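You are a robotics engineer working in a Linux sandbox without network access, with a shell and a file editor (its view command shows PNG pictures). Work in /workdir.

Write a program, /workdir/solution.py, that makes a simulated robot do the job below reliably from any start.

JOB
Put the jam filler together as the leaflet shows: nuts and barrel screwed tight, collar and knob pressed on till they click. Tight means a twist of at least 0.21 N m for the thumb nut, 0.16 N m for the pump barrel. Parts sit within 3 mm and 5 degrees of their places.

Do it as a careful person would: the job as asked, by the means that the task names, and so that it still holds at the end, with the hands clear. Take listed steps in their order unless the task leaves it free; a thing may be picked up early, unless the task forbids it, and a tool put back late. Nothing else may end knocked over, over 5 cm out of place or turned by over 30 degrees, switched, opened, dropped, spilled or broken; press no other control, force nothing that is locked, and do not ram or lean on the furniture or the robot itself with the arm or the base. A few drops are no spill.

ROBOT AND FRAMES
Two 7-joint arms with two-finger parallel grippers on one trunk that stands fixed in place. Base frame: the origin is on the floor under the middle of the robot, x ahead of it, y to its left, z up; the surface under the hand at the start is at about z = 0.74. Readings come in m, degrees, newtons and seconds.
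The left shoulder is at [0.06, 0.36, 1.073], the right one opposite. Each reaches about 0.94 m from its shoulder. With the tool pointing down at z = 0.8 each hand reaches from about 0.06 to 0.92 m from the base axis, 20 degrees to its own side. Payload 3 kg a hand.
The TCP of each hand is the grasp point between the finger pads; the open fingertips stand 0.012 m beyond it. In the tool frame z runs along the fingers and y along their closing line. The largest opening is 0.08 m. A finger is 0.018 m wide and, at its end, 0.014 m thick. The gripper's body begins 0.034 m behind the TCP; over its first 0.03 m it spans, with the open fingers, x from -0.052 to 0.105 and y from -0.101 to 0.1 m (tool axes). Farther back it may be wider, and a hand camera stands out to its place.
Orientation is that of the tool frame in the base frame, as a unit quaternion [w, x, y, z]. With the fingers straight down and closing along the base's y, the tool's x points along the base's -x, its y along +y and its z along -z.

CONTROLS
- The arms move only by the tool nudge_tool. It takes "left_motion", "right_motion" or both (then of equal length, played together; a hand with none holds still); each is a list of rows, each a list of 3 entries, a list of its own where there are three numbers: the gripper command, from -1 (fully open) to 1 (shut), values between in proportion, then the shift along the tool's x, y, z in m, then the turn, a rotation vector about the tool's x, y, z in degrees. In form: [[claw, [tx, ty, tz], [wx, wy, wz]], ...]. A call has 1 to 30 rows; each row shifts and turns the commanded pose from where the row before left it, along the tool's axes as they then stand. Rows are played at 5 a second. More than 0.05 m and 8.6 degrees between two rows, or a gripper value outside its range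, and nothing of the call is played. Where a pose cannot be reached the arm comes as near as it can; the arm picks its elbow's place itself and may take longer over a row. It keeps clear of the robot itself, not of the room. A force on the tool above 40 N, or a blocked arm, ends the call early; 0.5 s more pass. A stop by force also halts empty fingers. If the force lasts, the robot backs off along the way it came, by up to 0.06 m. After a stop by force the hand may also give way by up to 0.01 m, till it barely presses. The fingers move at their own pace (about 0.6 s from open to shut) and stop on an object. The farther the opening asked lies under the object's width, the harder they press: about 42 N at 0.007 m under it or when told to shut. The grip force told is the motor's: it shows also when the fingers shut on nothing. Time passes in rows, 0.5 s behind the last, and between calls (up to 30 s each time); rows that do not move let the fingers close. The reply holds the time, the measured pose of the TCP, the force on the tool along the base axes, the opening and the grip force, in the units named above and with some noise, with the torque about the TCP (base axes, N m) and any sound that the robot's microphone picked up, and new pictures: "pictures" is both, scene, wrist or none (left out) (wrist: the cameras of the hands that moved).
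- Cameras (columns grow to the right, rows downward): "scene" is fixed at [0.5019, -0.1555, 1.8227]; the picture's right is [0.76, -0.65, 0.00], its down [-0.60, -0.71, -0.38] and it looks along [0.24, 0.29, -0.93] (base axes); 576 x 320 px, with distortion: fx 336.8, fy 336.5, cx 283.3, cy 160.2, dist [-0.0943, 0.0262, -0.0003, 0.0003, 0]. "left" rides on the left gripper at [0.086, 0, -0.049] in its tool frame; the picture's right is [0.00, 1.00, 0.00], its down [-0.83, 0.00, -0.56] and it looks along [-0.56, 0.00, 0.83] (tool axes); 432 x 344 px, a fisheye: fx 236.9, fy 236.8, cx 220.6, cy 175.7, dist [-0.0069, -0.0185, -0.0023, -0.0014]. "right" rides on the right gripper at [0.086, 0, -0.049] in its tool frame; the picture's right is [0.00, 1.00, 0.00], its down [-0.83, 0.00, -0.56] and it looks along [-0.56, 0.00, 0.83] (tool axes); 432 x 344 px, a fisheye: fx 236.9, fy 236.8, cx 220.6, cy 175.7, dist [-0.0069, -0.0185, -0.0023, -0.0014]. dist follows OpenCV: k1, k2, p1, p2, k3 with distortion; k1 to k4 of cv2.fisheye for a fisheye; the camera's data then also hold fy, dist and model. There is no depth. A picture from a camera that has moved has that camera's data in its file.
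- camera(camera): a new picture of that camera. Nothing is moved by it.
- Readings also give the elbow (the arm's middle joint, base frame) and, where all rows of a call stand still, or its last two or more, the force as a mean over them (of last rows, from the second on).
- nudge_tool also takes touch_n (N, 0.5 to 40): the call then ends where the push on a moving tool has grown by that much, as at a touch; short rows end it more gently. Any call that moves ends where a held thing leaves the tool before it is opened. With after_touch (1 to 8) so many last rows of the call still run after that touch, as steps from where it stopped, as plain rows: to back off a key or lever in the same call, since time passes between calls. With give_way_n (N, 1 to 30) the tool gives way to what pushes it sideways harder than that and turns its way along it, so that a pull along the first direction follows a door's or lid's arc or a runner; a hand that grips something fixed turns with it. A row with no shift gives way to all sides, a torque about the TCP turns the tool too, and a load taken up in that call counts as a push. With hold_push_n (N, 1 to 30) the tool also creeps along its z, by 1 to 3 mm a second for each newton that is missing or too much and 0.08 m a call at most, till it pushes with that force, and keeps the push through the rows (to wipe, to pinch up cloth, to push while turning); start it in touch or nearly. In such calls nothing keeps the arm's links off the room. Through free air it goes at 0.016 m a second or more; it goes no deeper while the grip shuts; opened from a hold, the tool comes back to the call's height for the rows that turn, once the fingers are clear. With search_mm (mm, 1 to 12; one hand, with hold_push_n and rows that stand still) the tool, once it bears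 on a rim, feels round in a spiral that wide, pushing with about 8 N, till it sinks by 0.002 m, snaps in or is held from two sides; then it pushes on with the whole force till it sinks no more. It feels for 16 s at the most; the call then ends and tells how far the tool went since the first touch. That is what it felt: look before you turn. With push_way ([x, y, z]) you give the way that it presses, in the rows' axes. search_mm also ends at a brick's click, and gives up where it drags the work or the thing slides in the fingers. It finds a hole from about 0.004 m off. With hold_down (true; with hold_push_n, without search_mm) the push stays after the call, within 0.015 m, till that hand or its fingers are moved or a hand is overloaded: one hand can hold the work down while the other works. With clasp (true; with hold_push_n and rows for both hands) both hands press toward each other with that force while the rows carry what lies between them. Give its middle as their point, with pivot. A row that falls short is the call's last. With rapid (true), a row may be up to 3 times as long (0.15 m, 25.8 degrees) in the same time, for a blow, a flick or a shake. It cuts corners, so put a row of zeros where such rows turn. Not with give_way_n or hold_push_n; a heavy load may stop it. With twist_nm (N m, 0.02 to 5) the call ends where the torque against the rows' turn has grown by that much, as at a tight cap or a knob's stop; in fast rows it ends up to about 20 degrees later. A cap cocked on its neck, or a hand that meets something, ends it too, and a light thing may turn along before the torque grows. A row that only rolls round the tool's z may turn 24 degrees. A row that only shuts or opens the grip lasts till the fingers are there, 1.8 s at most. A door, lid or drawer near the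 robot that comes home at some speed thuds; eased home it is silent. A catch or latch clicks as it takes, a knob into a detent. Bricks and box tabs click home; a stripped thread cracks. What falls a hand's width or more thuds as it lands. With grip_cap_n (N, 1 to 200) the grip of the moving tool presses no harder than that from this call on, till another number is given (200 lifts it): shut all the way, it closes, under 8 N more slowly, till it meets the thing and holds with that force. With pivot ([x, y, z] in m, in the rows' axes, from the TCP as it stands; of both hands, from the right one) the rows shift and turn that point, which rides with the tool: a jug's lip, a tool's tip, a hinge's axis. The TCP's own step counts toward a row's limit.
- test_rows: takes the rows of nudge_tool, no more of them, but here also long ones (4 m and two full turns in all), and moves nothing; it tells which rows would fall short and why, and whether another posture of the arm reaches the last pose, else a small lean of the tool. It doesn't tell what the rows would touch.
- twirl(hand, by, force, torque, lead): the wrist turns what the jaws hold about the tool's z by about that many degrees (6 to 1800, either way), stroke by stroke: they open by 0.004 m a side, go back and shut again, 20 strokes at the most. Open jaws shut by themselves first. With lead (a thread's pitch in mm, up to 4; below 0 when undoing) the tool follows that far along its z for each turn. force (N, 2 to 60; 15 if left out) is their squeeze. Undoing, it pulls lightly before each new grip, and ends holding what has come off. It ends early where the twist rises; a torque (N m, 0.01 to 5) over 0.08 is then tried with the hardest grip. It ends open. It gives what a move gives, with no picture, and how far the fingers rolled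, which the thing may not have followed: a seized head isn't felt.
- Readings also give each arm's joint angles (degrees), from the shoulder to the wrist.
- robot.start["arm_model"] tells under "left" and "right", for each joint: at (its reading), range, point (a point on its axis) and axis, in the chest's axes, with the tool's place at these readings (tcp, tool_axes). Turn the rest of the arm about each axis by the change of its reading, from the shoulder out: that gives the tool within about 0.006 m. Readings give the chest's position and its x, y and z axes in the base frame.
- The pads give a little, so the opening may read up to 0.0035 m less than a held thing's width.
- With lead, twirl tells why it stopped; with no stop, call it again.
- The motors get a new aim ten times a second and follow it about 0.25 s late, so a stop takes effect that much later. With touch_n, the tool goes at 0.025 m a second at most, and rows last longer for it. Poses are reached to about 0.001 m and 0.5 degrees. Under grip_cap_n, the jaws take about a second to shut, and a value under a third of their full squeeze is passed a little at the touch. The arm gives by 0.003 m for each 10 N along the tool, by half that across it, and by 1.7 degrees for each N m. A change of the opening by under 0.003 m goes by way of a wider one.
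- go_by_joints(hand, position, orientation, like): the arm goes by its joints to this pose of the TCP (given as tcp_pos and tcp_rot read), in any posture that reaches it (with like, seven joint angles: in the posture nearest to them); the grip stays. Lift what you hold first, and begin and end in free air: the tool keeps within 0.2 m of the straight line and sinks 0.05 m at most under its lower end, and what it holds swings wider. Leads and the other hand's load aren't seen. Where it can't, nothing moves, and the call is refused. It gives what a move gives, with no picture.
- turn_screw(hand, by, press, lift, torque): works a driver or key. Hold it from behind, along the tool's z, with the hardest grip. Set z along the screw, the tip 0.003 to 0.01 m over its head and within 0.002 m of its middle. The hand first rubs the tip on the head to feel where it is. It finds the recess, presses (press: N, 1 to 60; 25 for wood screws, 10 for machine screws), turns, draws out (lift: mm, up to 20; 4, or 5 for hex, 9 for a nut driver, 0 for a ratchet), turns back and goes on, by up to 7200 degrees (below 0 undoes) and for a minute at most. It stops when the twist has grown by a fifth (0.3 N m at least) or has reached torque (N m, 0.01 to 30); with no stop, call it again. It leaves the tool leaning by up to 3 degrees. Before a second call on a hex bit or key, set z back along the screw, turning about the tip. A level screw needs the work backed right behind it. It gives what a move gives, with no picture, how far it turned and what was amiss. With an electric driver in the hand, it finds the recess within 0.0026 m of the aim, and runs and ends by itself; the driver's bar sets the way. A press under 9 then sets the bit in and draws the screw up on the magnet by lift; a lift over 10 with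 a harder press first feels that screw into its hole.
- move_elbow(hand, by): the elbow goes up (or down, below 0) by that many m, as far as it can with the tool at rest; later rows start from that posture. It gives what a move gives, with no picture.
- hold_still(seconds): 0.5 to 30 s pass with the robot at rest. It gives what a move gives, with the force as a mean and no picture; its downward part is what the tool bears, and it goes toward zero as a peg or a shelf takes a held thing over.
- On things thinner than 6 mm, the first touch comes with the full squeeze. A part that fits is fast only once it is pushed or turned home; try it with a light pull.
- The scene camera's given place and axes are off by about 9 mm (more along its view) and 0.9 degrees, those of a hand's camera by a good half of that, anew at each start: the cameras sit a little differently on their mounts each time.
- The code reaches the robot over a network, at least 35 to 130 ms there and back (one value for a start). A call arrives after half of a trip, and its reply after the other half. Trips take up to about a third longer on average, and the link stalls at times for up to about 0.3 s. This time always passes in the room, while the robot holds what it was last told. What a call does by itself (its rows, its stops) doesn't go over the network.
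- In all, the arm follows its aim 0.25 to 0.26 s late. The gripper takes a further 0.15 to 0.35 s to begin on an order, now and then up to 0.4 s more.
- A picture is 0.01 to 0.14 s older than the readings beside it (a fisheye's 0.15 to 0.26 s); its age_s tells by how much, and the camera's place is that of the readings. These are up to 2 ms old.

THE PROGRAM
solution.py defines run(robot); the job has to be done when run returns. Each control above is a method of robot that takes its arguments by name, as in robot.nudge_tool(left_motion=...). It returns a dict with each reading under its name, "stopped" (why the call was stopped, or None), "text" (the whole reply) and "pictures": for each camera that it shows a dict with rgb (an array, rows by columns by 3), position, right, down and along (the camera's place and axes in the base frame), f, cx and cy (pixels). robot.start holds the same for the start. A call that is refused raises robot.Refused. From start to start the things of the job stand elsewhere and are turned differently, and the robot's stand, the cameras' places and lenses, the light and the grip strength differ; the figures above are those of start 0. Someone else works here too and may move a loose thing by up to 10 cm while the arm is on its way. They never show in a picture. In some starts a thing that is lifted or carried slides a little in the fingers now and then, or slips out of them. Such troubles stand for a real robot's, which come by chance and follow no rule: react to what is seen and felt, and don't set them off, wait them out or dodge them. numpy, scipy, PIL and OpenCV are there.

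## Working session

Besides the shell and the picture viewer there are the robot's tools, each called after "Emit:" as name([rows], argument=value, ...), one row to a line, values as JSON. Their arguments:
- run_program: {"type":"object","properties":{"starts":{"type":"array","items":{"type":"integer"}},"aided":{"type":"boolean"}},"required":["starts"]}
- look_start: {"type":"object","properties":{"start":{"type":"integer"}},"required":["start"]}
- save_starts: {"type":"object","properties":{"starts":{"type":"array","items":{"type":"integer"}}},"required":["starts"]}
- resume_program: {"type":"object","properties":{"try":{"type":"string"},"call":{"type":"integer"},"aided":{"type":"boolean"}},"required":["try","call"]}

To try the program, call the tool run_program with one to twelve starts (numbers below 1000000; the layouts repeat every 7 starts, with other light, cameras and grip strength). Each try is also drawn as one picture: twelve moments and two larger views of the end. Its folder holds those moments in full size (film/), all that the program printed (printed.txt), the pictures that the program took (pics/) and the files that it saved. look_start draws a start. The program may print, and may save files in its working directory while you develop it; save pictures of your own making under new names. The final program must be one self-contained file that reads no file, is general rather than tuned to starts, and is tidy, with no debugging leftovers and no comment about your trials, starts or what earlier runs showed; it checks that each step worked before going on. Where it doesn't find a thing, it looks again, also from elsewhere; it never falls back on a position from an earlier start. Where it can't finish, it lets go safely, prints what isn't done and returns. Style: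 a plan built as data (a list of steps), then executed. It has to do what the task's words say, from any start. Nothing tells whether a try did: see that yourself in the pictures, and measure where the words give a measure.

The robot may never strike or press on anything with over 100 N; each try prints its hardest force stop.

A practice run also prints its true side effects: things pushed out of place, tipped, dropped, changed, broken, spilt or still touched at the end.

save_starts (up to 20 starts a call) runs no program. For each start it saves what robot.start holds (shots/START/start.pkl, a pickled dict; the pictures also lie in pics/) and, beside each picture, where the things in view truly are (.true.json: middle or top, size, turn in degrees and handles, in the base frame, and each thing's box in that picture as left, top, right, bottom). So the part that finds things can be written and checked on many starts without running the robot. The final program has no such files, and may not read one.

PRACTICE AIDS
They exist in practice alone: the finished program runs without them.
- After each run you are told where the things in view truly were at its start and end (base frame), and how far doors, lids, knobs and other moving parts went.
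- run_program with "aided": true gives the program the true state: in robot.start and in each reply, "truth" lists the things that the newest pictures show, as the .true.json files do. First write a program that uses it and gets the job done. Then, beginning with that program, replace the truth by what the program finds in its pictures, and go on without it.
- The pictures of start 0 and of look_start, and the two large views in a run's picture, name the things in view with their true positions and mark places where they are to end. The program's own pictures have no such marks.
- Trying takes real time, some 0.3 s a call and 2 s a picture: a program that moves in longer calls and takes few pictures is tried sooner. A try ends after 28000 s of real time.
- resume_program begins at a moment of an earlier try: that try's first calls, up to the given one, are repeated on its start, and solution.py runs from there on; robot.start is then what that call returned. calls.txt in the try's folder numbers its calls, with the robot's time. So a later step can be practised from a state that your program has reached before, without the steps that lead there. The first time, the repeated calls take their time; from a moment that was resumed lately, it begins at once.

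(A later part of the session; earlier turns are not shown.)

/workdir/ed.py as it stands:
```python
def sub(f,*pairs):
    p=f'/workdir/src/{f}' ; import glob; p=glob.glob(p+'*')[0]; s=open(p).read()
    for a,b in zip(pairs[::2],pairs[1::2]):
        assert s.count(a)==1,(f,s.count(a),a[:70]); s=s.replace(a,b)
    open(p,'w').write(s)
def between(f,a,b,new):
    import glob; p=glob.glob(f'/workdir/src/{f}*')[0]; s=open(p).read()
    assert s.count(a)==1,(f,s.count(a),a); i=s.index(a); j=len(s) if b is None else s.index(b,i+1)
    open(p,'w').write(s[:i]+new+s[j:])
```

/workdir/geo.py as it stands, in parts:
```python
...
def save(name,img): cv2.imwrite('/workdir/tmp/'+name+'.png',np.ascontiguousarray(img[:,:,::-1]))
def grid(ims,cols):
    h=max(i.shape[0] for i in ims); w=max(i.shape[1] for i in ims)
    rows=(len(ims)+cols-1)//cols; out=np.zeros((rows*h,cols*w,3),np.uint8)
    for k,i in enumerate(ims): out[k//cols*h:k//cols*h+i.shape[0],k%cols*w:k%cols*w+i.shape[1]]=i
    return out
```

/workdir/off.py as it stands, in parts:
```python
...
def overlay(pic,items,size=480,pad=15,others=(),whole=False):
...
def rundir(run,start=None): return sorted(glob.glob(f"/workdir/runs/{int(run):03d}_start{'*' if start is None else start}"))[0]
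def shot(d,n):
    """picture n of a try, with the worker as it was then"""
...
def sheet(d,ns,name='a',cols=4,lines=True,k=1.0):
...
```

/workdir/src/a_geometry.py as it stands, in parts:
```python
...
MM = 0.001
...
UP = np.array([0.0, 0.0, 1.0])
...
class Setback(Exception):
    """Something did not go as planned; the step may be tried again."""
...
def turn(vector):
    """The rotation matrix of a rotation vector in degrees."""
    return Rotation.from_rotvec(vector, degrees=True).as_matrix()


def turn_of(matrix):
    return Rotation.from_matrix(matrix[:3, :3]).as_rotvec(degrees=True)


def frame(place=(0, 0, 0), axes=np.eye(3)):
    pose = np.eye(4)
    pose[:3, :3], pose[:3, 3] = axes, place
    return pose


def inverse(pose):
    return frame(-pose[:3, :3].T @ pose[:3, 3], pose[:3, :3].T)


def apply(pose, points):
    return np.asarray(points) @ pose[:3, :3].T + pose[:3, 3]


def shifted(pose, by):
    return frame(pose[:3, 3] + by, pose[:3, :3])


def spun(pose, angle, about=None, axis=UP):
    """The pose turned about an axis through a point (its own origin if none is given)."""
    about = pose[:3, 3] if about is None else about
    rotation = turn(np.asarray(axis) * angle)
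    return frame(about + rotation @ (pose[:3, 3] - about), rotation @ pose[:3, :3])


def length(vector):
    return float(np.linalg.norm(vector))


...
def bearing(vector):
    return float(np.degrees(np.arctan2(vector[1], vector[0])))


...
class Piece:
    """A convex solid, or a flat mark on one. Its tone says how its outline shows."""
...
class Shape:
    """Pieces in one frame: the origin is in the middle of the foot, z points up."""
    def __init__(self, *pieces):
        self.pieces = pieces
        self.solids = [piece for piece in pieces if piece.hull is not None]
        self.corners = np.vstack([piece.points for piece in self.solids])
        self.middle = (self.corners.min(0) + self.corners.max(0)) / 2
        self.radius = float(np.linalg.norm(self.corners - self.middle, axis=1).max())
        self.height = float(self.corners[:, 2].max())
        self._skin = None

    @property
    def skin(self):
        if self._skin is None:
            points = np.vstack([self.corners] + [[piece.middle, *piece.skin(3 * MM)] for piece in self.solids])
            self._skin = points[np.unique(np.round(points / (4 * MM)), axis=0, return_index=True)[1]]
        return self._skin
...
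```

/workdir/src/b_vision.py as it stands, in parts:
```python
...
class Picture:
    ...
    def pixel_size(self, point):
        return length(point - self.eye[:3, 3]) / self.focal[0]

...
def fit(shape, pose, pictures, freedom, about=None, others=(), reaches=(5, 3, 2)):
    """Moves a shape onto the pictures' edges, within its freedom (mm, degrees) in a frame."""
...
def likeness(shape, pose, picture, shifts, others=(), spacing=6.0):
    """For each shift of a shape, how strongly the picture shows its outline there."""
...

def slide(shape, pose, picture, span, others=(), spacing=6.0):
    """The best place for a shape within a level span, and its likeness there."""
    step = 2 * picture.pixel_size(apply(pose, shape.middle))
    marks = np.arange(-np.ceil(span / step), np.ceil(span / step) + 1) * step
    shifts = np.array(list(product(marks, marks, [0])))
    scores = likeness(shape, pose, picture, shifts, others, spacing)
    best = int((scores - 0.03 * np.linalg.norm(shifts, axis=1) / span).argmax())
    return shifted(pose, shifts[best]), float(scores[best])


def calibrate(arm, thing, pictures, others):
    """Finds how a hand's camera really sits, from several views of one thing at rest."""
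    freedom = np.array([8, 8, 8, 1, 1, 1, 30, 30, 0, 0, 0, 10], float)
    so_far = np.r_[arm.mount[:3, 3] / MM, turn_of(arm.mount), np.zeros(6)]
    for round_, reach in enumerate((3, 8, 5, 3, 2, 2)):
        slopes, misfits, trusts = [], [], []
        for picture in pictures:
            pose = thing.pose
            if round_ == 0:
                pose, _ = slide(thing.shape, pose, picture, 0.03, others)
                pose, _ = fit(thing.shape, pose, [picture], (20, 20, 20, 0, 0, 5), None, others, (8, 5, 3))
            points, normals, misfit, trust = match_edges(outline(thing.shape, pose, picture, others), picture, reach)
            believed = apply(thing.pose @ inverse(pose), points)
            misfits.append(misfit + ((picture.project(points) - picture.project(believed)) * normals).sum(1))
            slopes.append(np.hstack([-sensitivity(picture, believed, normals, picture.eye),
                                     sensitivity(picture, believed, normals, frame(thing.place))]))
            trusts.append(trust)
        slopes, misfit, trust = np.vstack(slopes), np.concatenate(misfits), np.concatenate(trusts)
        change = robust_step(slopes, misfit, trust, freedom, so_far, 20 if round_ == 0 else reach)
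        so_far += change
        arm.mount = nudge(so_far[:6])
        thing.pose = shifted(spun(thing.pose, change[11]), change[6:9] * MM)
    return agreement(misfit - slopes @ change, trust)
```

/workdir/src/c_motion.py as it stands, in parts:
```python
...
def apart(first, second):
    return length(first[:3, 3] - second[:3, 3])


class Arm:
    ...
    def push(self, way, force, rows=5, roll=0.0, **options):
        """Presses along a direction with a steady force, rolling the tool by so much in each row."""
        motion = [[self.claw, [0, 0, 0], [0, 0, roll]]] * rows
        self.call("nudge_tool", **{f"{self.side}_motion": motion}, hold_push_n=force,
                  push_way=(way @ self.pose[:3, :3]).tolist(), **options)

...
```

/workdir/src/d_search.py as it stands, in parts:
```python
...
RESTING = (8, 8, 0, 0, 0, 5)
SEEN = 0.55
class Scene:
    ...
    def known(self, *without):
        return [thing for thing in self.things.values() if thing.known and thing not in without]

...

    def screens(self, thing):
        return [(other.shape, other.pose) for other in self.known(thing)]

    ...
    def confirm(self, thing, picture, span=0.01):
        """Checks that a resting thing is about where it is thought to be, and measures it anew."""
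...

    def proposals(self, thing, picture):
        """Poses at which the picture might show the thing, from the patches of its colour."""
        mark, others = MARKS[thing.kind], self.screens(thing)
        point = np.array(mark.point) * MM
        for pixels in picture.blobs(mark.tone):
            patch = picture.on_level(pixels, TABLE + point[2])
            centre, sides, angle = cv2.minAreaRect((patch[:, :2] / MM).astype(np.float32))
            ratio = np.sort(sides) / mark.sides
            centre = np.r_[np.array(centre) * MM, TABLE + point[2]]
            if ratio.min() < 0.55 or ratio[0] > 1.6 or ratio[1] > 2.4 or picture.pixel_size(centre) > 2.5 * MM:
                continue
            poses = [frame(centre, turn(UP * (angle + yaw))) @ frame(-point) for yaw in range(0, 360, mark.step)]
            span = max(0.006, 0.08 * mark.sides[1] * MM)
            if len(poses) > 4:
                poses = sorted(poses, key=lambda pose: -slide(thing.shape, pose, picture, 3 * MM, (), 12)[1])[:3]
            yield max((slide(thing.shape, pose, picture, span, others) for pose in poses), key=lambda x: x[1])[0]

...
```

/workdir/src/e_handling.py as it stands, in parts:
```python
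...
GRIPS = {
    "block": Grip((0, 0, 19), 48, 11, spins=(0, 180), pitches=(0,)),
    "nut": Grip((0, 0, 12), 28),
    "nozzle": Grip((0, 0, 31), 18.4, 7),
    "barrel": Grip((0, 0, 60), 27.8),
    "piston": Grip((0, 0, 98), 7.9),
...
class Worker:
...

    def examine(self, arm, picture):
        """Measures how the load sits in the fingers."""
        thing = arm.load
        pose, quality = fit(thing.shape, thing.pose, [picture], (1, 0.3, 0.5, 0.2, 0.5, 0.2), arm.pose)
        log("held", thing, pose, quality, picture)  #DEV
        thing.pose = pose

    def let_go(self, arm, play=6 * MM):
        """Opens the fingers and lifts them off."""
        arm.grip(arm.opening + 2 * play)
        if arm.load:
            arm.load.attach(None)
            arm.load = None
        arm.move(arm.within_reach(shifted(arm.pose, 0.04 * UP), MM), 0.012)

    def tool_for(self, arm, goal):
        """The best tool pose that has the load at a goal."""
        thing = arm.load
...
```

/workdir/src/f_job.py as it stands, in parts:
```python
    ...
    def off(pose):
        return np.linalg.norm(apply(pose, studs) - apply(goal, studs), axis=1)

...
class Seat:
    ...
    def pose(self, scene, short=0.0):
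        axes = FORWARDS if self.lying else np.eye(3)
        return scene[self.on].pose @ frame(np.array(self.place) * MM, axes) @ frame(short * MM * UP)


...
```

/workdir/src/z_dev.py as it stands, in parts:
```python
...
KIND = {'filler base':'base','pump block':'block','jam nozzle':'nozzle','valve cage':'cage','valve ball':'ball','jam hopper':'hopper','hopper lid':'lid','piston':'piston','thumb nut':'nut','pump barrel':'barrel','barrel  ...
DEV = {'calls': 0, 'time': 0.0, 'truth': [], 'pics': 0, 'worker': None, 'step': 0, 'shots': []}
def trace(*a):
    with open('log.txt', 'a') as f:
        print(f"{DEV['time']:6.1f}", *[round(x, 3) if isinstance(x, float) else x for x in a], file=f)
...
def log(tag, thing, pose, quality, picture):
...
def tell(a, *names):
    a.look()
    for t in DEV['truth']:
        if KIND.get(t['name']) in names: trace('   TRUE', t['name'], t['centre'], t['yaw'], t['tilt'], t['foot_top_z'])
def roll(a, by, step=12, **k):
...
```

```bash
cd /workdir; W=330 ./lg 17 1 '=====.4' | grep -v 'confirm.*q 0.[89]\|confirm.*q 1.0' | sed "s/'push_way[^]]*\], //; s/, 'push_way[^]]*\]//; s/hold_push_n/hp/"
```

```text
 169.6 ===== 4 block onto the studs
 176.5 choose block left 41.596 (-109.21424658229607, array([ 0., -0., 0.]))
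 176.5 aside cage [0.7752 0.4912 0.74 ] [0.7747 0.5962 0.74 ]
 176.5 choose cage left 49.922 (8.48714545778273, array([ 0., -0., 0.]))
 192.9 held cage q 0.25 pic 24 [774.2 595.4 754.4] yaw 14.9 lean [-0.3 0.2] d [-0.8 -0. -0.2] err [-0.7 0.5 13.6] tyaw -64.0 ttilt 0
 194.1 #103 l 11 {'touch_n': 2} [775.6 596. 786.6] y14.9 t0.3 F 1.0 0.1 0.5 M 0.01 -0.04 0.02 w 26.8 22.2 TOUCH2
 214.8 held block q 0.92 pic 27 [618. 152.8 845. ] yaw -71.7 lean [-0.2 -0.1] d [-0.2 0.6 -0. ] err [-0.6 -0. -0.2] tyaw -72.0 ttilt 0
 226.1 #121 l 30 {'touch_n': 4} [697.2 181.1 808.8] y-72.6 t0.3 F -0.1 -0.5 -4.3 M 0.01 0.03 -0.02 w 48.0 21.6 TOUCH30
 226.1 felt [-0.7378 0.3038 7.5721]
 232.3 #122 l 5 {'hp': 10, 'search_mm': 3} [696.6 179.9 802.2] y-72.3 t0.1 F 1.9 -0.1 -2.6 M 0.08 -0.04 -0.01 w 48.0 21.9 the left tool went since the first touch: [-0.0013, -0.0013, -0.0001] stopped in row 5 (left hand): it sank and bears again, or is held from two sides; the commanded pos
 232.3 searched [ 0.2844 -0.6467 0.97 ]
 233.4 TRUE pump block [0.688, 0.178, 0.796] -72.0 0 [0.78, 0.812]
 237.1 #125 l 15 {'hp': 6} [696.9 179.7 802.2] y-72.3 t0.2 F -0.4 -0.3 2.4 M 0.02 0.03 -0.01 w 48.0 21.9
 237.1 pushed [ 0.5402 -0.3862 0.9708]
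 238.1 TRUE pump block [0.688, 0.177, 0.796] -72.0 0 [0.78, 0.812]
 242.7 TRUE filler base [0.674, 0.173, 0.784] -72.0 0 [0.74, 0.829]
 242.7 TRUE pump block [0.688, 0.177, 0.796] -72.0 0 [0.78, 0.812]
 242.7 ===== 5 left thumb nut
 243.9 choose left nut left 47.523 (33.65248383877184, array([ 0., -0., 0.]))
 261.8 held left nut q 0.98 pic 33 [672. 258.9 841.9] yaw -27.5 lean [-0.6 -0. ] d [ 0.1 -0.2 0.3] err [-1. -0. 0.2] tyaw -148.0 ttilt 1
 267.3 #147 l 11 {'touch_n': 4} [671.5 258.7 834.5] y-12.5 t0.3 F 0.2 0.7 -0.4 M 0.01 -0.01 -0.01 w 26.5 22.3 TOUCH9
 267.3 felt [-1.103 -0.3611 8.5681]
 268.4 TRUE thumb nut [0.672, 0.259, 0.827] -148.0 0 [0.819, 0.834]
 268.4 TRUE thumb nut [0.877, 0.343, 0.747] -88.0 0 [0.74, 0.755]
 270.7 #150 l 8 {'hp': 4} [671.7 258.9 834.2] y-100.6 t0.3 F -0.2 2.4 4.3 M 0.06 0.12 0.05 w 26.5 22.0
 270.7 rolled [-1.7581 0.4955 8.2687]
 334.2 #151 l twirl {'by': 1440, 'force': 15, 'torque': 0.3, 'lead': 1.5} [671.4 258.8 830.8] y129.6 t1.2 F -0.7 0.9 0.1 M -0.04 -0.03 0.0 w 41.6 0.0 fingers rolled: 1030.0 strokes: 7
 335.3 TRUE thumb nut [0.672, 0.259, 0.823] 175.0 0 [0.816, 0.831]
 335.3 TRUE thumb nut [0.877, 0.343, 0.747] -88.0 0 [0.74, 0.755]
 399.7 #154 l twirl {'by': 1440, 'force': 15, 'torque': 0.3, 'lead': 1.5} [671.5 258.4 828.2] y129.2 t1.1 F 0.7 -0.2 -1.1 M -0.03 0.03 -0.01 w 41.6 0.1 fingers rolled: 900.0 strokes: 6
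 400.8 TRUE thumb nut [0.671, 0.259, 0.82] -6.0 0 [0.812, 0.827]
 400.8 TRUE thumb nut [0.877, 0.343, 0.747] -88.0 0 [0.74, 0.755]
 453.0 #157 l twirl {'by': 1440, 'force': 15, 'torque': 0.3, 'lead': 1.5} [668.2 259.3 829.3] y-160.7 t0.7 F 0.7 -0.5 0.5 M 0.01 -0.03 0.01 w 41.5 0.0 fingers rolled: 469.0 strokes: 5 stopped: the twist at the wrist rose to the torque asked for
 454.1 TRUE thumb nut [0.67, 0.26, 0.819] -174.0 0 [0.812, 0.827]
 454.1 TRUE thumb nut [0.877, 0.343, 0.747] -88.0 0 [0.74, 0.755]
 454.1 tight [-2.8354 -2.0847 3.3733]
 457.6 TRUE filler base [0.672, 0.174, 0.784] -72.0 0 [0.74, 0.829]
 457.6 TRUE thumb nut [0.67, 0.26, 0.819] -174.0 0 [0.812, 0.827]
 457.6 TRUE thumb nut [0.877, 0.343, 0.747] -88.0 0 [0.74, 0.755]
 457.6 ===== 7 left nozzle
 458.8 choose left nozzle right 43.209 (2.553516112886257, array([ 0.4455, -9.9901, 0. ]))
 475.0 confirm left nozzle q 0.73 pic 40 [792.3 -40.2 762. ] yaw -42.4 lean [ 4. -89.9] d [1.3 0.3 0. ] err [-0.7 0.8 0. ] tyaw -87.0 ttilt 90
 482.3 held left nozzle q 0.81 pic 41 [629.6 206.7 795.3] yaw -29.7 lean [ 26.5 -85.7] d [-0.9 0.5 -0.2] err [-2.3 0.1 0.5] tyaw -73.0 ttilt 90
 487.4 #182 r 17 {'touch_n': 4} [615.8 197.1 797.4] y20.7 t10.0 F 0.2 -0.7 -0.4 M 0.0 -0.04 0.02 w 17.7 21.3 TOUCH3
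 487.4 felt [-0.4978 1.2585 19.7777]
 493.2 #183 r 5 {'hp': 10, 'search_mm': 3} [632.1 208.4 798.2] y20.1 t8.8 F -0.2 0.4 -1.8 M 0.01 0.03 -0.1 w 17.7 22.2 the right tool went since the first touch: [0.0156, 0.01, 0.0013] stopped in row 5 (right hand): it sank and bears again, or is held from two sides; the commanded pose 
 493.2 searched [-0.3274 5.8479 0.6202]
 494.2 TRUE jam nozzle [0.619, 0.203, 0.795] -70.0 91 [0.785, 0.806]
 494.2 TRUE jam nozzle [0.75, -0.113, 0.762] -87.0 90 [0.752, 0.772]
 497.9 #186 r 15 {'hp': 8} [632.2 208.5 798.1] y20.0 t8.7 F -6.6 -2.7 1.7 M 0.04 -0.01 -0.1 w 17.7 22.4
 497.9 pushed [-0.4985 5.8374 0.4987]
 499.0 TRUE jam nozzle [0.619, 0.204, 0.795] -70.0 91 [0.785, 0.806]
 499.0 TRUE jam nozzle [0.75, -0.113, 0.762] -87.0 90 [0.752, 0.772]
 503.1 TRUE filler base [0.675, 0.176, 0.784] -73.0 0 [0.74, 0.829]
 503.1 TRUE jam nozzle [0.618, 0.205, 0.794] -73.0 93 [0.782, 0.806]
 503.1 TRUE jam nozzle [0.75, -0.113, 0.762] -87.0 90 [0.752, 0.772]
 503.1 ===== 8 right nozzle
 504.3 choose right nozzle right 42.325 (2.553516112886257, array([ 0.4455, -9.9901, 0. ]))
 513.1 confirm right nozzle q 0.79 pic 46 [ 795.5 -110.1 762. ] yaw -42.4 lean [ 4. -89.9] d [0.9 0.2 0. ] err [-0.4 0.9 0. ] tyaw -87.0 ttilt 90
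 521.6 held right nozzle q 0.79 pic 47 [664.8 120.7 793.9] yaw 1.5 lean [ 30.8 -84.3] d [-0.9 0.6 -0.5] err [-1.4 -0.1 0.1] tyaw -70.0 ttilt 92
 521.6 confirm block q 0.73 pic 47 [699.9 186.8 779.2] yaw -75.4 d [-2.1 6.1 0. ] err [ 1.1 4.5 -1. ] tyaw -73.0 ttilt 0
 527.0 #211 r 16 {'touch_n': 4} [639.3 124.3 797.9] y14.4 t9.8 F -0.4 0.5 -1.0 M -0.01 0.02 -0.02 w 17.9 21.6 TOUCH3
 527.0 felt [-0.1695 0.6014 19.4067]
 533.4 #212 r 5 {'hp': 10, 'search_mm': 3} [658.1 124.2 798.1] y15.3 t9.1 F -1.2 1.0 -0.9 M 0.0 0.0 0.01 w 17.9 21.3 the right tool went since the first touch: [0.0187, 0.0002, 0.0] stopped in row 5 (right hand): it sank and bears again, or is held from two sides; the commanded pose is no
 533.4 searched [-0.3073 -3.722 1.2941]
 534.5 TRUE jam nozzle [0.618, 0.205, 0.794] -73.0 93 [0.782, 0.807]
 534.5 TRUE jam nozzle [0.644, 0.12, 0.795] -75.0 91 [0.784, 0.806]
 538.1 #215 r 15 {'hp': 8} [658.2 124.3 798.1] y15.4 t9.1 F -6.0 -2.5 -0.1 M -0.02 0.04 0.04 w 17.9 21.1
 538.1 pushed [-0.3081 -3.5909 1.1748]
 539.2 TRUE jam nozzle [0.618, 0.205, 0.794] -73.0 93 [0.782, 0.807]
 539.2 TRUE jam nozzle [0.644, 0.12, 0.795] -75.0 91 [0.785, 0.806]
 543.4 TRUE filler base [0.675, 0.176, 0.784] -73.0 0 [0.74, 0.829]
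 543.4 TRUE jam nozzle [0.618, 0.205, 0.794] -73.0 93 [0.782, 0.807]
 543.4 TRUE jam nozzle [0.644, 0.12, 0.795] -75.0 92 [0.783, 0.806]
 543.4 ===== 9 pump barrel
 544.5 choose barrel right 45.692 (32.55351611288626, array([ 10.7617, -16.8578, 0. ]))
 544.5 aside hopper [ 0.8412 -0.1928 0.746 ] [ 0.629 -0.2838 0.74 ]
 544.5 choose hopper right 49.862 (2.553516112886257, array([ 0., -0., 0.]))
 562.2 held hopper q 0.92 pic 53 [ 629. -286.4 750.7] yaw -89.7 lean [-0.7 -0.1] d [-0.6 -0.2 -0.7] err [-1. 0.3 -0.2] tyaw -92.0 ttilt 1
 564.8 #235 r 9 {'touch_n': 2} [ 630.3 -328.5 831.4] y0.1 t0.4 F -0.3 -0.7 -2.2 M -0.06 0.0 0.0 w 3.9 21.9 TOUCH9
 584.4 held barrel q 0.92 pic 56 [708.9 153.1 821.9] yaw -75.3 lean [-0.2 -0. ] d [-0.1 1.2 0.1] err [-1.1 0.2 0.4] tyaw -72.0 ttilt 1
 589.1 #254 r 9 {'touch_n': 4} [708.5 147.6 871.9] y47.0 t19.6 F -0.7 -0.3 -0.7 M 0.02 0.02 0.0 w 27.7 22.0 TOUCH5
 589.1 felt [ 0.4064 -0.5138 15.3839]
 601.0 #255 r 5 {'hp': 6, 'search_mm': 3} [709.5 147.3 860. ] y47.4 t19.1 F -0.2 -0.5 0.5 M 0.0 -0.07 -0.02 w 27.7 21.9 the right tool went since the first touch: [0.0011, -0.0001, -0.0001] stopped in row 5 (right hand): it sank and bears again, or is held from two sides; the commanded pos
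 601.0 searched [ 0.9967 -0.2603 3.4833]
 602.0 TRUE pump barrel [0.71, 0.148, 0.836] -69.0 0 [0.799, 0.874]
 606.1 TRUE pump barrel [0.71, 0.148, 0.836] -69.0 0 [0.799, 0.874]
 607.2 choose barrel left 49.743 (-12.630233209054154, array([-0.3065, 0.3637, 0. ]))
 616.3 confirm barrel q 0.75 pic 59 [709.1 148.1 798.6] yaw -74.5 lean [-0.3 0.4] d [ 0.2 -0.1 0. ] err [-0.6 0.3 0.1] tyaw -69.0 ttilt 0
 626.5 #273 l 8 {'hp': 4} [710.4 149.4 860.8] y-99.0 t0.3 F 1.6 1.8 2.8 M 0.09 0.01 -0.03 w 27.9 22.6
 626.5 rolled [0.9612 0.853 2.7883]
 700.0 #274 l twirl {'by': 1440, 'force': 15, 'torque': 0.25, 'lead': 1.5} [709.6 148.2 858.2] y159.6 t0.3 F 0.1 -0.1 0.4 M -0.03 -0.01 -0.01 w 43.0 0.0 fingers rolled: 1000.0 strokes: 8 stopped: the twist at the wrist rose to the torque asked for
 701.0 TRUE pump barrel [0.71, 0.148, 0.832] -66.0 0 [0.794, 0.869]
 722.7 #277 l twirl {'by': 1440, 'force': 15, 'torque': 0.25, 'lead': 1.5} [709.2 148.5 858.4] y-27.8 t0.2 F 0.1 0.0 -1.6 M 0.0 -0.01 0.01 w 42.1 0.1 fingers rolled: 2.0 strokes: 2 stopped: the twist at the wrist rose to the torque asked for
 723.8 TRUE pump barrel [0.71, 0.148, 0.832] -69.0 0 [0.794, 0.869]
 740.1 #280 l twirl {'by': 1440, 'force': 15, 'torque': 0.25, 'lead': 1.5} [709.5 148.2 858.7] y-30.0 t0.2 F 0.1 -0.9 0.1 M 0.04 -0.04 0.0 w 42.3 0.0 fingers rolled: 52.0 strokes: 2 stopped: the twist at the wrist rose to the torque asked for
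 741.2 TRUE pump barrel [0.71, 0.148, 0.832] -69.0 0 [0.794, 0.869]
 741.2 tight [1.4567 0.4756 0.6824]
 744.8 TRUE filler base [0.676, 0.176, 0.784] -73.0 0 [0.74, 0.829]
 744.8 TRUE pump barrel [0.71, 0.148, 0.832] -69.0 0 [0.794, 0.869]
```

```bash
cd /workdir && cat > lg <<'EOF'
#!/bin/bash
# lg run start [from-regex] : brief log ; V=1 for all calls, G=regex to keep
f=$(ls -d /workdir/runs/$(printf %03d $((10#$1)))_start$2)/log.txt
if [ -n "$3" ]; then cmd="sed -n /$3/,\$p"; else cmd=cat; fi
if [ -n "$V" ]; then $cmd $f | grep -v ' found '; else $cmd $f | grep -v ' found \|MARK\|confirm.*q 0.[89]\|confirm.*q 1.0' | awk '!/ #[0-9]+ / || /stopped|sound|click|twirl|search|hold_push|thud|hold_still|twist/'; fi | sed "s/stopped in row \([0-9]*\) ([a-z]* hand): the force on the tool changed by as much as was asked.*/TOUCH\1/; s/ lean \[0\. 0\.\]//; s/'push_way[^]]*\], //; s/, 'push_way[^]]*\]//; s/hold_push_n/hp/; s/the [a-z]* tool went since the first touch/went/; s/stopped in row [0-9]* ([a-z]* hand): it sank and bears again, or is held from two sides/SANK/; s/; the commanded pose is now[^;.]*//; s/the twist at the wrist rose to the torque asked for/TWIST/; s/, array([^)]*))/)/; s/\(\.[0-9][0-9]\)[0-9][0-9][0-9][0-9]*/\1/g; s/'//g; s/  */ /g" | grep -E "${G:-.}" | cut -c1-${W:-220}
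EOF
python3 - <<'EOF'
from ed import *
sub('z_','''    for t in DEV['truth']:
        if KIND.get(t['name']) in names: trace('   TRUE', t['name'], t['centre'], t['yaw'], t['tilt'], t['foot_top_z'])''',
'''    T = DEV['truth']; B = [t for t in T if t['name'] == 'pump block']
    for t in T:
        if KIND.get(t['name']) in names and length(np.array(t['centre'][:2]) - a.pose[:2, 3]) < 0.07:
            rel = ''
            if B and t is not B[0]:
                rel = (apply(inverse(frame(np.array(B[0]['centre']) - 0.016 * UP, turn(UP * B[0]['yaw'])) @ frame((0, 0.009, 0))), t['centre']) / MM).round(1)
            trace('   TRUE', t['name'], t['centre'], t['yaw'], t['tilt'], t['foot_top_z'], rel)''')
EOF
for s in 2 4; do G='felt|searched|twirl|held|SETB|confirm|TRUE jam n.*0.79' ./lg 17 $s '=====.4'; echo; done; grep -h 'search_mm' runs/017_start1/log.txt | head -1 | cut -c150-
```

```text
 226.6 held block q 0.90 pic 27 [620.9 140.3 842. ] yaw -65.2 lean [-0.7 -0.6] d [-0.3 -0.2 0.2] err [-0.4 -0.3 -0.2] tyaw -65.0 ttilt 0
 239.2 felt [-0.8176 -0.2853 0.9319]
 268.5 held left nut q 0.89 pic 33 [663. 251.2 840.1] yaw 38.9 lean [ 0.2 -0.4] d [ 0.4 -0.5 0.5] err [-0. -0.8 -0.5] tyaw -96.0 ttilt 1
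 273.6 felt [-0.3401 0.316 8.9199]
 341.2 #150 l twirl {by: 1440, force: 15, torque: 0.3, lead: 1.5} [663.3 251.4 830.8] y125.5 t0.4 F -0.7 -0.4 -0.9 M 0.02 0.01 -0.01 w 42.4 0.1 fingers rolled: 1040.0 strokes: 7
 406.1 #153 l twirl {by: 1440, force: 15, torque: 0.3, lead: 1.5} [663.2 251.8 828.3] y125.1 t0.2 F -0.3 0.5 -0.7 M 0.01 0.02 -0.01 w 43.2 0.1 fingers rolled: 900.0 strokes: 6
 444.5 #156 l twirl {by: 1440, force: 15, torque: 0.3, lead: 1.5} [662.6 252.2 829. ] y-138.4 t0.0 F -0.6 -0.2 0.1 M -0.01 0.02 0.01 w 42.3 0.1 fingers rolled: 261.0 strokes: 4 stopped: TWIST
 466.8 confirm left nozzle q 0.78 pic 40 [822.9 -40.9 762. ] yaw -46.1 lean [ -1.7 -90. ] d [-0.2 0.2 0. ] err [-1.1 -0.1 0. ] tyaw -91.0 ttilt 90
 474.1 held left nozzle q 0.83 pic 41 [628. 194.6 795.5] yaw -58.8 lean [ 36.4 -82.3] d [-0.2 -0.2 -0.1] err [-1. -0. 0.5] tyaw -66.0 ttilt 90
 479.3 felt [ 0.6231 -0.4423 20.5568]
 487.2 searched [-0.2879 5.9843 4.5677]
 498.4 searched [-0.0049 5.8801 0.8266]
 499.4 TRUE jam nozzle [0.618, 0.193, 0.795] -65.0 92 [0.784, 0.806]
 504.3 TRUE jam nozzle [0.618, 0.193, 0.795] -65.0 92 [0.784, 0.806]
 508.1 TRUE jam nozzle [0.617, 0.194, 0.794] -66.0 92 [0.783, 0.806]
 518.3 confirm right nozzle q 0.77 pic 46 [ 821.5 -110.7 762. ] yaw -46.0 lean [ -1.6 -90. ] d [-0.2 0.2 0. ] err [-0.5 0.1 0. ] tyaw -91.0 ttilt 90
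 526.8 held right nozzle q 0.79 pic 47 [676.8 114.2 795.8] yaw 21.8 lean [ 39.7 -80.2] d [-0.1 0.2 -0.2] err [-0.4 -0.2 0.2] tyaw -64.0 ttilt 90
 526.8 confirm block q 0.76 pic 47 [704.7 179.6 779.2] yaw -64.0 d [0.3 1.4 0. ] err [ 5.7 -0.4 -1. ] tyaw -67.0 ttilt 0
 532.1 felt [ 1.0822 -0.1986 21.0395]
 540.0 searched [-0.0709 3.3475 1.5558]
 548.0 searched [ 0.6029 2.9607 -1.8359]
 549.1 TRUE jam nozzle [0.622, 0.192, 0.794] -64.0 93 [0.782, 0.807]
 549.1 TRUE jam nozzle [0.661, 0.112, 0.797] -64.0 89 [0.786, 0.807]
 553.9 TRUE jam nozzle [0.622, 0.192, 0.794] -64.0 93 [0.782, 0.807]
 553.9 TRUE jam nozzle [0.661, 0.112, 0.796] -64.0 89 [0.786, 0.807]
 558.2 TRUE jam nozzle [0.622, 0.192, 0.794] -64.0 93 [0.782, 0.807]
 558.2 TRUE jam nozzle [0.661, 0.112, 0.794] -65.0 92 [0.783, 0.806]
 577.0 held hopper q 0.91 pic 53 [ 627. -210.6 751.9] yaw -120.4 lean [0.5 0.4] d [-0.1 0.5 -0.1] err [-0.7 -0. 0. ] tyaw -124.0 ttilt 1
 601.1 held barrel q 0.97 pic 56 [720.7 147.1 821.2] yaw -79.0 lean [-0.2 -0.4] d [ 0.5 -0.2 -0.4] err [-0.5 -0.8 -0.3] tyaw -77.0 ttilt 1
 605.8 felt [-0.3622 0.9366 6.3799]
 621.0 confirm barrel q 0.66 pic 59 [717.6 150.8 801.6] yaw -80.0 lean [ 0.2 -0. ] d [-3.4 0.7 0. ] err [-3.4 0.7 3.1] tyaw -77.0 ttilt 0
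 626.2 confirm barrel q 0.56 pic 60 [714.9 152.1 801.6] yaw -76.5 lean [0.2 0. ] d [-2.7 1.4 0. ] err [-6.1 2. 3.1] tyaw -77.0 ttilt 0
 696.1 #271 l twirl {by: 1440, force: 15, torque: 0.25, lead: 1.5} [716.7 150.4 860.9] y125.2 t0.3 F 0.5 0.5 -0.4 M 0.0 0.01 0.02 w 43.1 0.0 fingers rolled: 1030.0 strokes: 7
 724.1 #274 l twirl {by: 1440, force: 15, torque: 0.25, lead: 1.5} [720. 148.9 862.3] y-157.7 t0.0 F 0.3 0.4 0.2 M 0.04 0.02 -0.03 w 42.4 0.0 fingers rolled: 85.0 strokes: 3 stopped: TWIST
 798.2 #277 l twirl {by: 1440, force: 15, torque: 0.25, lead: 1.5} [719.1 148.3 866.9] y-156.5 t0.8 F -0.1 -0.1 -0.1 M 0.02 -0.02 0.02 w 43.3 0.1 fingers rolled: 772.0 strokes: 7

 195.2 held block q 0.94 pic 24 [622.1 157.7 842.6] yaw -74.2 lean [-0.5 -0.2] d [ 0.5 0.1 -0.2] err [ 0.4 0.4 -0.6] tyaw -74.0 ttilt 0
 207.1 felt [-1.2384 -0.6402 3.2652]
 211.4 searched [-1.2389 1.1137 0.765 ]
 240.0 held left nut q 0.98 pic 30 [681.2 260.1 843. ] yaw 30.2 lean [-0. 0.2] d [-0.1 0. 0.3] err [0.2 0.1 0.4] tyaw -113.0 ttilt 1
 245.5 felt [ 0.6597 -0.8615 16.8999]
 248.4 searched [-0.601 -1.1047 8.8988]
 316.8 #140 l twirl {by: 1440, force: 15, torque: 0.3, lead: 1.5} [678.7 261. 831.8] y127.2 t0.7 F 0.3 0.1 -0.6 M -0.02 -0.02 0.02 w 42.0 0.0 fingers rolled: 1030.0 strokes: 7
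 381.4 #143 l twirl {by: 1440, force: 15, torque: 0.3, lead: 1.5} [678.2 260.6 829.6] y126.8 t1.0 F 0.3 0.5 1.0 M -0.01 0.03 0.03 w 41.8 0.1 fingers rolled: 900.0 strokes: 6
 441.3 #146 l twirl {by: 1440, force: 15, torque: 0.3, lead: 1.5} [677.5 261.2 830.9] y-97.2 t1.4 F 0.4 0.4 0.8 M 0.01 -0.02 0.04 w 41.5 0.1 fingers rolled: 462.0 strokes: 6 stopped: TWIST
 462.1 confirm left nozzle q 0.73 pic 37 [826.3 -79.2 762. ] yaw -41.9 lean [ 4.8 -89.9] d [0.3 0.2 0. ] err [ 0.4 -0.7 0. ] tyaw -87.0 ttilt 90
 469.6 held left nozzle q 0.75 pic 38 [634. 209.6 794.8] yaw 19.1 lean [ 23.6 -85.8] d [-0.7 -0.7 -0.2] err [-0.3 -0.5 0.6] tyaw -75.0 ttilt 90
 474.5 felt [-0.2851 -0.1907 17.8575]
 478.1 searched [ 0.291 -0.5572 0.5993]
 479.1 TRUE jam nozzle [0.622, 0.207, 0.796] -74.0 90 [0.786, 0.805]
 483.8 TRUE jam nozzle [0.622, 0.208, 0.796] -74.0 90 [0.786, 0.805]
 488.2 TRUE jam nozzle [0.621, 0.207, 0.794] -74.0 92 [0.783, 0.806]
 498.3 confirm right nozzle q 0.74 pic 43 [ 829.3 -148.9 762. ] yaw -41.9 lean [ 4.9 -89.9] d [-0.4 0.1 0. ] err [ 0.3 -0.4 0. ] tyaw -87.0 ttilt 90
 506.4 held right nozzle q 0.76 pic 44 [666.3 126.2 793. ] yaw 31.6 lean [ 27.5 -85.3] d [-0.3 -0.5 0. ] err [-0.5 -0.9 0.3] tyaw -72.0 ttilt 90
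 506.4 confirm block q 0.66 pic 44 [704.7 186.5 779.2] yaw -71.6 d [1.6 1.3 0. ] err [ 4.1 2.7 -0.9] tyaw -74.0 ttilt 0
 513.6 felt [ 0.7348 -0.37 6.6876]
 522.2 searched [ 0.974 -1.1108 4.469 ]
 539.3 searched [ 0.0629 -3.0368 1.4988]
 540.4 TRUE jam nozzle [0.624, 0.204, 0.794] -72.0 93 [0.782, 0.806]
 540.4 TRUE jam nozzle [0.652, 0.119, 0.795] -72.0 90 [0.785, 0.805]
 545.1 TRUE jam nozzle [0.624, 0.204, 0.794] -72.0 93 [0.782, 0.806]
 545.1 TRUE jam nozzle [0.651, 0.119, 0.795] -72.0 91 [0.785, 0.806]
 549.2 TRUE jam nozzle [0.624, 0.204, 0.794] -72.0 93 [0.782, 0.806]
 549.2 TRUE jam nozzle [0.651, 0.119, 0.794] -72.0 92 [0.783, 0.806]
 569.8 held hopper q 0.84 pic 50 [ 634.6 -232. 750.6] yaw -135.0 lean [0.2 0.6] d [ 0. -0.2 -0.9] err [ 1.1 -0.1 -0.3] tyaw -133.0 ttilt 1
 592.3 held barrel q 0.94 pic 53 [717.4 152.7 824.3] yaw -86.5 lean [-0.1 0. ] d [ 0.2 -0.8 0. ] err [ 0.4 -0.3 -0.2] tyaw -88.0 ttilt 0
 597.1 felt [0.6436 0.2482 5.3155]
 611.9 confirm barrel q 0.73 pic 56 [714.3 148.9 800.5] yaw -88.9 lean [ 0.3 -0.3] d [-2.9 0.8 0. ] err [-1.9 -0.3 2. ] tyaw -89.0 ttilt 0
 617.0 confirm barrel q 0.66 pic 57 [712.9 149.4 800.5] yaw -89.4 lean [ 0.3 -0.3] d [-1.4 0.5 0. ] err [-3.3 0.2 2. ] tyaw -89.0 ttilt 0
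 695.4 #262 l twirl {by: 1440, force: 15, torque: 0.25, lead: 1.5} [715.6 149.3 860.1] y-135.8 t0.9 F 0.3 0.0 -0.1 M 0.0 0.01 0.0 w 43.3 0.0 fingers rolled: 992.0 strokes: 8 stopped: TWIST
 741.0 #265 l twirl {by: 1440, force: 15, torque: 0.25, lead: 1.5} [717. 149.9 862.6] y7.3 t0.3 F 0.1 -0.3 0.1 M -0.01 0.01 -0.01 w 42.5 0.1 fingers rolled: 129.0 strokes: 6 stopped: TWIST
 772.6 #268 l twirl {by: 1440, force: 15, torque: 0.25, lead: 1.5} [715.4 148.8 863.6] y-110.1 t0.3 F -0.9 -0.1 0.6 M -0.02 -0.01 -0.02 w 43.4 0.0 fingers rolled: 179.0 strokes: 4 stopped: TWIST

w 48.0 21.9 the left tool went since the first touch: [-0.0013, -0.0013, -0.0001] stopped in row 5 (left hand): it sank and bears again, or is held from two sides; the commanded pose is now the measured one
```

```bash
cd /workdir && python3 - <<'EOF'
from off import *
sheet(rundir(17,1),[24,41,44,47,50,56,58,64],cols=4,k=1.0)
EOF
```

```text
(no output)
```

View /workdir/tmp/a.png

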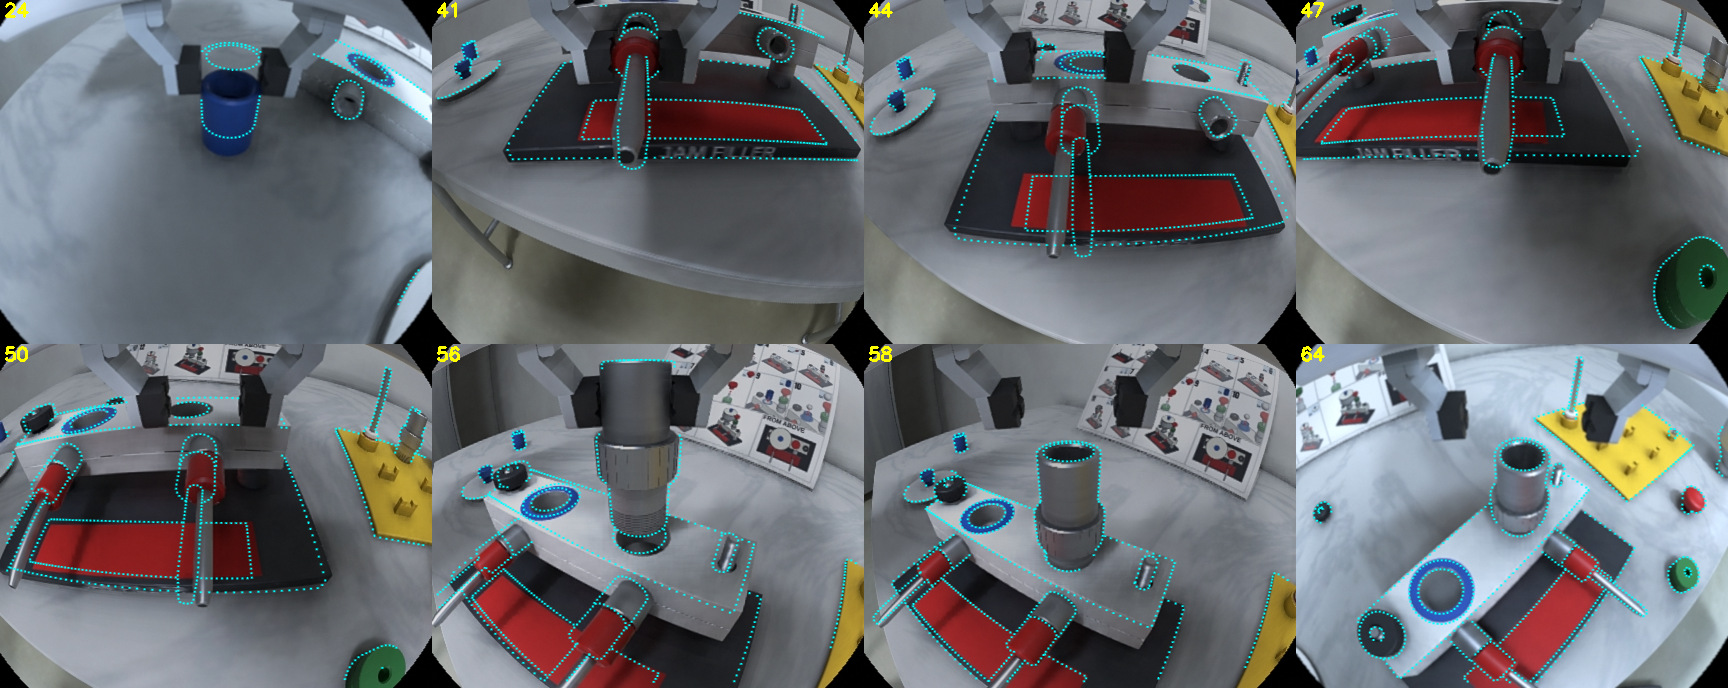

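```bash
cd /workdir
python3 - <<'EOF'
from ed import *
sub('a_','''        self._skin = None

    @property''','''        self._skin = None

    def joined(self, other, offset):
        return Shape(*self.pieces, *[Piece(piece.tone, apply(offset, piece.points) / MM, piece.hull is not None)
                                     for piece in other.pieces])

    @property''')
between('b_','def slide(','def calibrate(','''def scan(shape, pose, picture, shifts, others=(), spacing=6.0):
    """The best of these shifts of a shape, and its likeness there."""
    scores = likeness(shape, pose, picture, shifts, others, spacing)
    sizes = np.linalg.norm(shifts, axis=1)
    best = int((scores - 0.04 * sizes / sizes.max()).argmax())
    return shifted(pose, shifts[best]), float(scores[best])


def slide(shape, pose, picture, span, others=(), spacing=6.0):
    """The best place for a shape within a level span, and its likeness there."""
    step = 2 * picture.pixel_size(apply(pose, shape.middle))
    marks = np.arange(-np.ceil(span / step), np.ceil(span / step) + 1) * step
    return scan(shape, pose, picture, np.array(list(product(marks, marks, [0]))), others, spacing)


''')
between('d_','    def screens(','    def proposals(','''    def screens(self, *without):
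        return [(other.shape, other.pose) for other in self.known(*without)]

    def touched(self):
        for thing in self.things.values():
            thing.views = []

    def confirm(self, thing, picture, span=0.01):
        """Checks that a resting thing is about where it is thought to be, and measures it anew."""
        thing, block = thing.root, self["block"]
        shape, others = thing.shape, self.screens(thing)
        if block.fitted and block.root is thing:
            shape, others = shape.joined(block.shape, block.offset), self.screens(thing, block)
        pose, quality = fit(shape, thing.pose, [picture], RESTING, None, others)
        if quality < 0.85:
            nearby = slide(shape, thing.pose, picture, span, others)[0]
            second = fit(shape, nearby, [picture], RESTING, None, others)
            pose, quality = second if second[1] > quality + 0.05 else (pose, quality)
        log("confirm", thing, pose, quality, picture)  #DEV
        if quality < SEEN:
            return False
        thing.views = (thing.views[-1:] if apart(pose, thing.pose) < 2.5 * MM else []) + [picture]
        if len(thing.views) > 1:
            pose = fit(shape, pose, thing.views, RESTING, None, others, (3, 2))[0]
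        thing.pose = pose
        return True

    def sound(self, part, home, travel, picture):
        """Measures a part that should be on its way into a seat: its pose and how well that fits."""
        others = self.screens(part)
        trials = []
        for start in np.arange(0, travel + 1, 12) * MM:
            shifts = np.outer(np.arange(-6, 6.1, 0.5) * MM, home[:3, 2])
            pose = scan(part.shape, home @ frame(start * UP), picture, shifts, others, 4)[0]
            trials.append(fit(part.shape, pose, [picture], (0.1, 0.1, 3, 0.5, 0.5, 0), pose, others))
        pose, quality = max(trials, key=lambda trial: trial[1])
        log("sound", part, pose, quality, picture)  #DEV
        return pose, quality

''')
between('e_','    def examine(','    def let_go(','''    def examine(self, arm, picture):
        """Measures how the load sits in the fingers, where it may have slid or turned."""
        thing, tool = arm.load, arm.pose
        pose, quality = fit(thing.shape, thing.pose, [picture], (1, 0.3, 0.5, 0.2, 0.5, 0.2), tool)
        shifts = np.array(list(product(np.arange(-14, 14.1), [0], np.arange(-8, 22.1)))) * MM @ tool[:3, :3].T
        starts = [scan(thing.shape, spun(thing.pose, pitch, tool[:3, 3], tool[:3, 1]), picture, shifts)
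                  for pitch in (0, -8, 8, -16, 16, -26, 26)]
        for start, _ in starts[:1] + sorted(starts[1:], key=lambda start: -start[1])[:2]:
            slid = fit(thing.shape, start, [picture], (3, 0.3, 3, 0.2, 3, 0.2), tool)
            if slid[1] > quality + 0.06:
                pose, quality = slid
        log("held", thing, pose, quality, picture)  #DEV
        if quality < 0.4 or arm.opening / MM < GRIPS[thing.kind].width - 5:
            raise Setback(f"the {thing.name} is not to be seen in the fingers")
        thing.pose = pose

''')
EOF
python3 - <<'EOF'
from off import *
import off,glob
def lg(tag,thing,pose,q,pic):
    c=[t for t in pic.truth if KIND.get(t['name'])==thing.kind]; mid=apply(pose,thing.shape.middle)
    t=min(c,key=lambda t:length(t['centre']-mid))
    print(tag,thing.name,'q%.2f'%q,'d',((pose[:3,3]-thing.place)*1e3).round(1),'rot',round(length(turn_of(inverse(thing.pose)@pose)),1),'err',((mid-t['centre'])*1e3).round(1),'yaw %.1f'%bearing(pose[:3,0]),t['yaw'],t['tilt'],end=' | ')
off.log=lg
for s,ns in ((1,[24,27,33,41,47,53,56]),(2,[41,47,56]),(4,[38,44])):
    for n in ns:
        p=shot(rundir(17,s),n); t0=time.time(); print(s,n,end=' ')
        p.W.examine(p.arm,p); t1=time.time()
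        if n>26 and n!=53: p.W.scene.confirm(p.W.scene['base'],p)
        print('%.1f %.1f'%(t1-t0,time.time()-t1))
EOF
```

```text
1 24 held cage q0.79 d [ -0.    0.1 -15. ] rot 0.4 err [ 0.2  0.6 -1.2] yaw 14.9 -64.0 0 | 0.3 0.0
1 27 held block q0.92 d [-0.2  0.6 -0. ] rot 0.3 err [-0.6 -0.  -0.2] yaw -71.7 -72.0 0 | confirm base q0.84 d [-0.1 -0.   0. ] rot 0.3 err [-0.9  0.5  1.8] yaw -72.3 -72.0 0 | 1.2 0.2
1 33 held left nut q0.98 d [ 0.1 -0.2  0.3] rot 0.2 err [-1.  -0.   0.2] yaw -27.5 -148.0 1 | confirm base q0.90 d [-0.3 -1.1  0. ] rot 0.1 err [-1.3 -0.7  1.8] yaw -72.4 -72.0 0 | 0.3 0.3
1 41 held left nozzle q0.81 d [-0.9  0.5 -0.2] rot 0.5 err [-2.3  0.1  0.5] yaw -29.7 -73.0 90 | confirm base q0.93 d [-0.4  3.   0. ] rot 1.2 err [0.  1.  1.8] yaw -71.2 -72.0 0 | 0.4 0.2
1 47 held right nozzle q0.79 d [-0.9  0.6 -0.5] rot 0.2 err [-1.4 -0.1  0.1] yaw 1.5 -70.0 92 | confirm base q0.92 d [-4.  5.  0.] rot 3.3 err [-0.5  1.   1.8] yaw -72.9 -73.0 0 | 0.3 0.3
1 53 held hopper q0.92 d [-0.6 -0.2 -0.7] rot 0.4 err [-1.   0.3 -0.2] yaw -89.7 -92.0 1 | 0.5 0.0
1 56 held barrel q0.92 d [-0.1  1.2  0.1] rot 0.4 err [-1.1  0.2  0.4] yaw -75.3 -72.0 1 | confirm base q0.95 d [-1. -4.  0.] rot 2.4 err [-0.4  0.4  1.8] yaw -73.0 -73.0 0 | 0.5 0.4
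2 41 held left nozzle q0.83 d [-0.2 -0.2 -0.1] rot 0.3 err [-1.  -0.   0.5] yaw -58.8 -66.0 90 | confirm base q0.84 d [0.4 0.9 0. ] rot 0.8 err [ 0.1 -0.2  1.8] yaw -65.1 -66.0 0 | 0.4 0.6
2 47 held right nozzle q0.89 d [-2.3 -1.  -6.2] rot 5.8 err [-2.5 -1.3 -1.5] yaw 25.9 -64.0 90 | confirm base q0.86 d [-5.6  2.6  0. ] rot 3.5 err [-0.6 -0.4  1.8] yaw -66.9 -67.0 0 | 0.4 0.4
2 56 held barrel q0.97 d [ 0.5 -0.2 -0.4] rot 0.5 err [-0.5 -0.8 -0.3] yaw -79.0 -77.0 1 | confirm base q0.92 d [0.2 2.3 0. ] rot 0.2 err [-0.5 -0.1  1.8] yaw -64.3 -64.0 0 | 0.6 0.4
4 38 held left nozzle q0.82 d [-1.6 -1.1 -1.5] rot 2.4 err [-1.2 -0.8  0.5] yaw 16.6 -75.0 90 | confirm base q0.86 d [0.  0.5 0. ] rot 1.3 err [ 1.3 -0.5  1.8] yaw -73.5 -74.0 0 | 0.4 0.3
4 44 held right nozzle q0.83 d [-0.9 -0.7 -0.7] rot 1.4 err [-1.1 -1.1  0.3] yaw 21.8 -72.0 90 | confirm base q0.85 d [-2.4 -1.7  0. ] rot 1.5 err [-0.1 -0.1  1.8] yaw -73.8 -74.0 0 | 0.4 0.8
```

```bash
cd /workdir && python3 - <<'EOF'
from off import *
ims=[]
for s,n,name in ((1,41,'left nozzle'),(2,47,'right nozzle'),(4,44,'right nozzle'),(2,45,'right nozzle'),(2,46,'right nozzle'),(2,52,'right nozzle')):
    p=shot(rundir(17,s),n); t=p.W.scene[name]
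    if n==52: p=shot(rundir(17,s),56); p.W.scene.confirm(p.W.scene['base'],p); t=p.W.scene[name]
    ims.append(overlay(p,[(t.shape,t.pose)],size=440,pad=10))
save('a',grid(ims,3))
EOF
```

```text
(no output)
```

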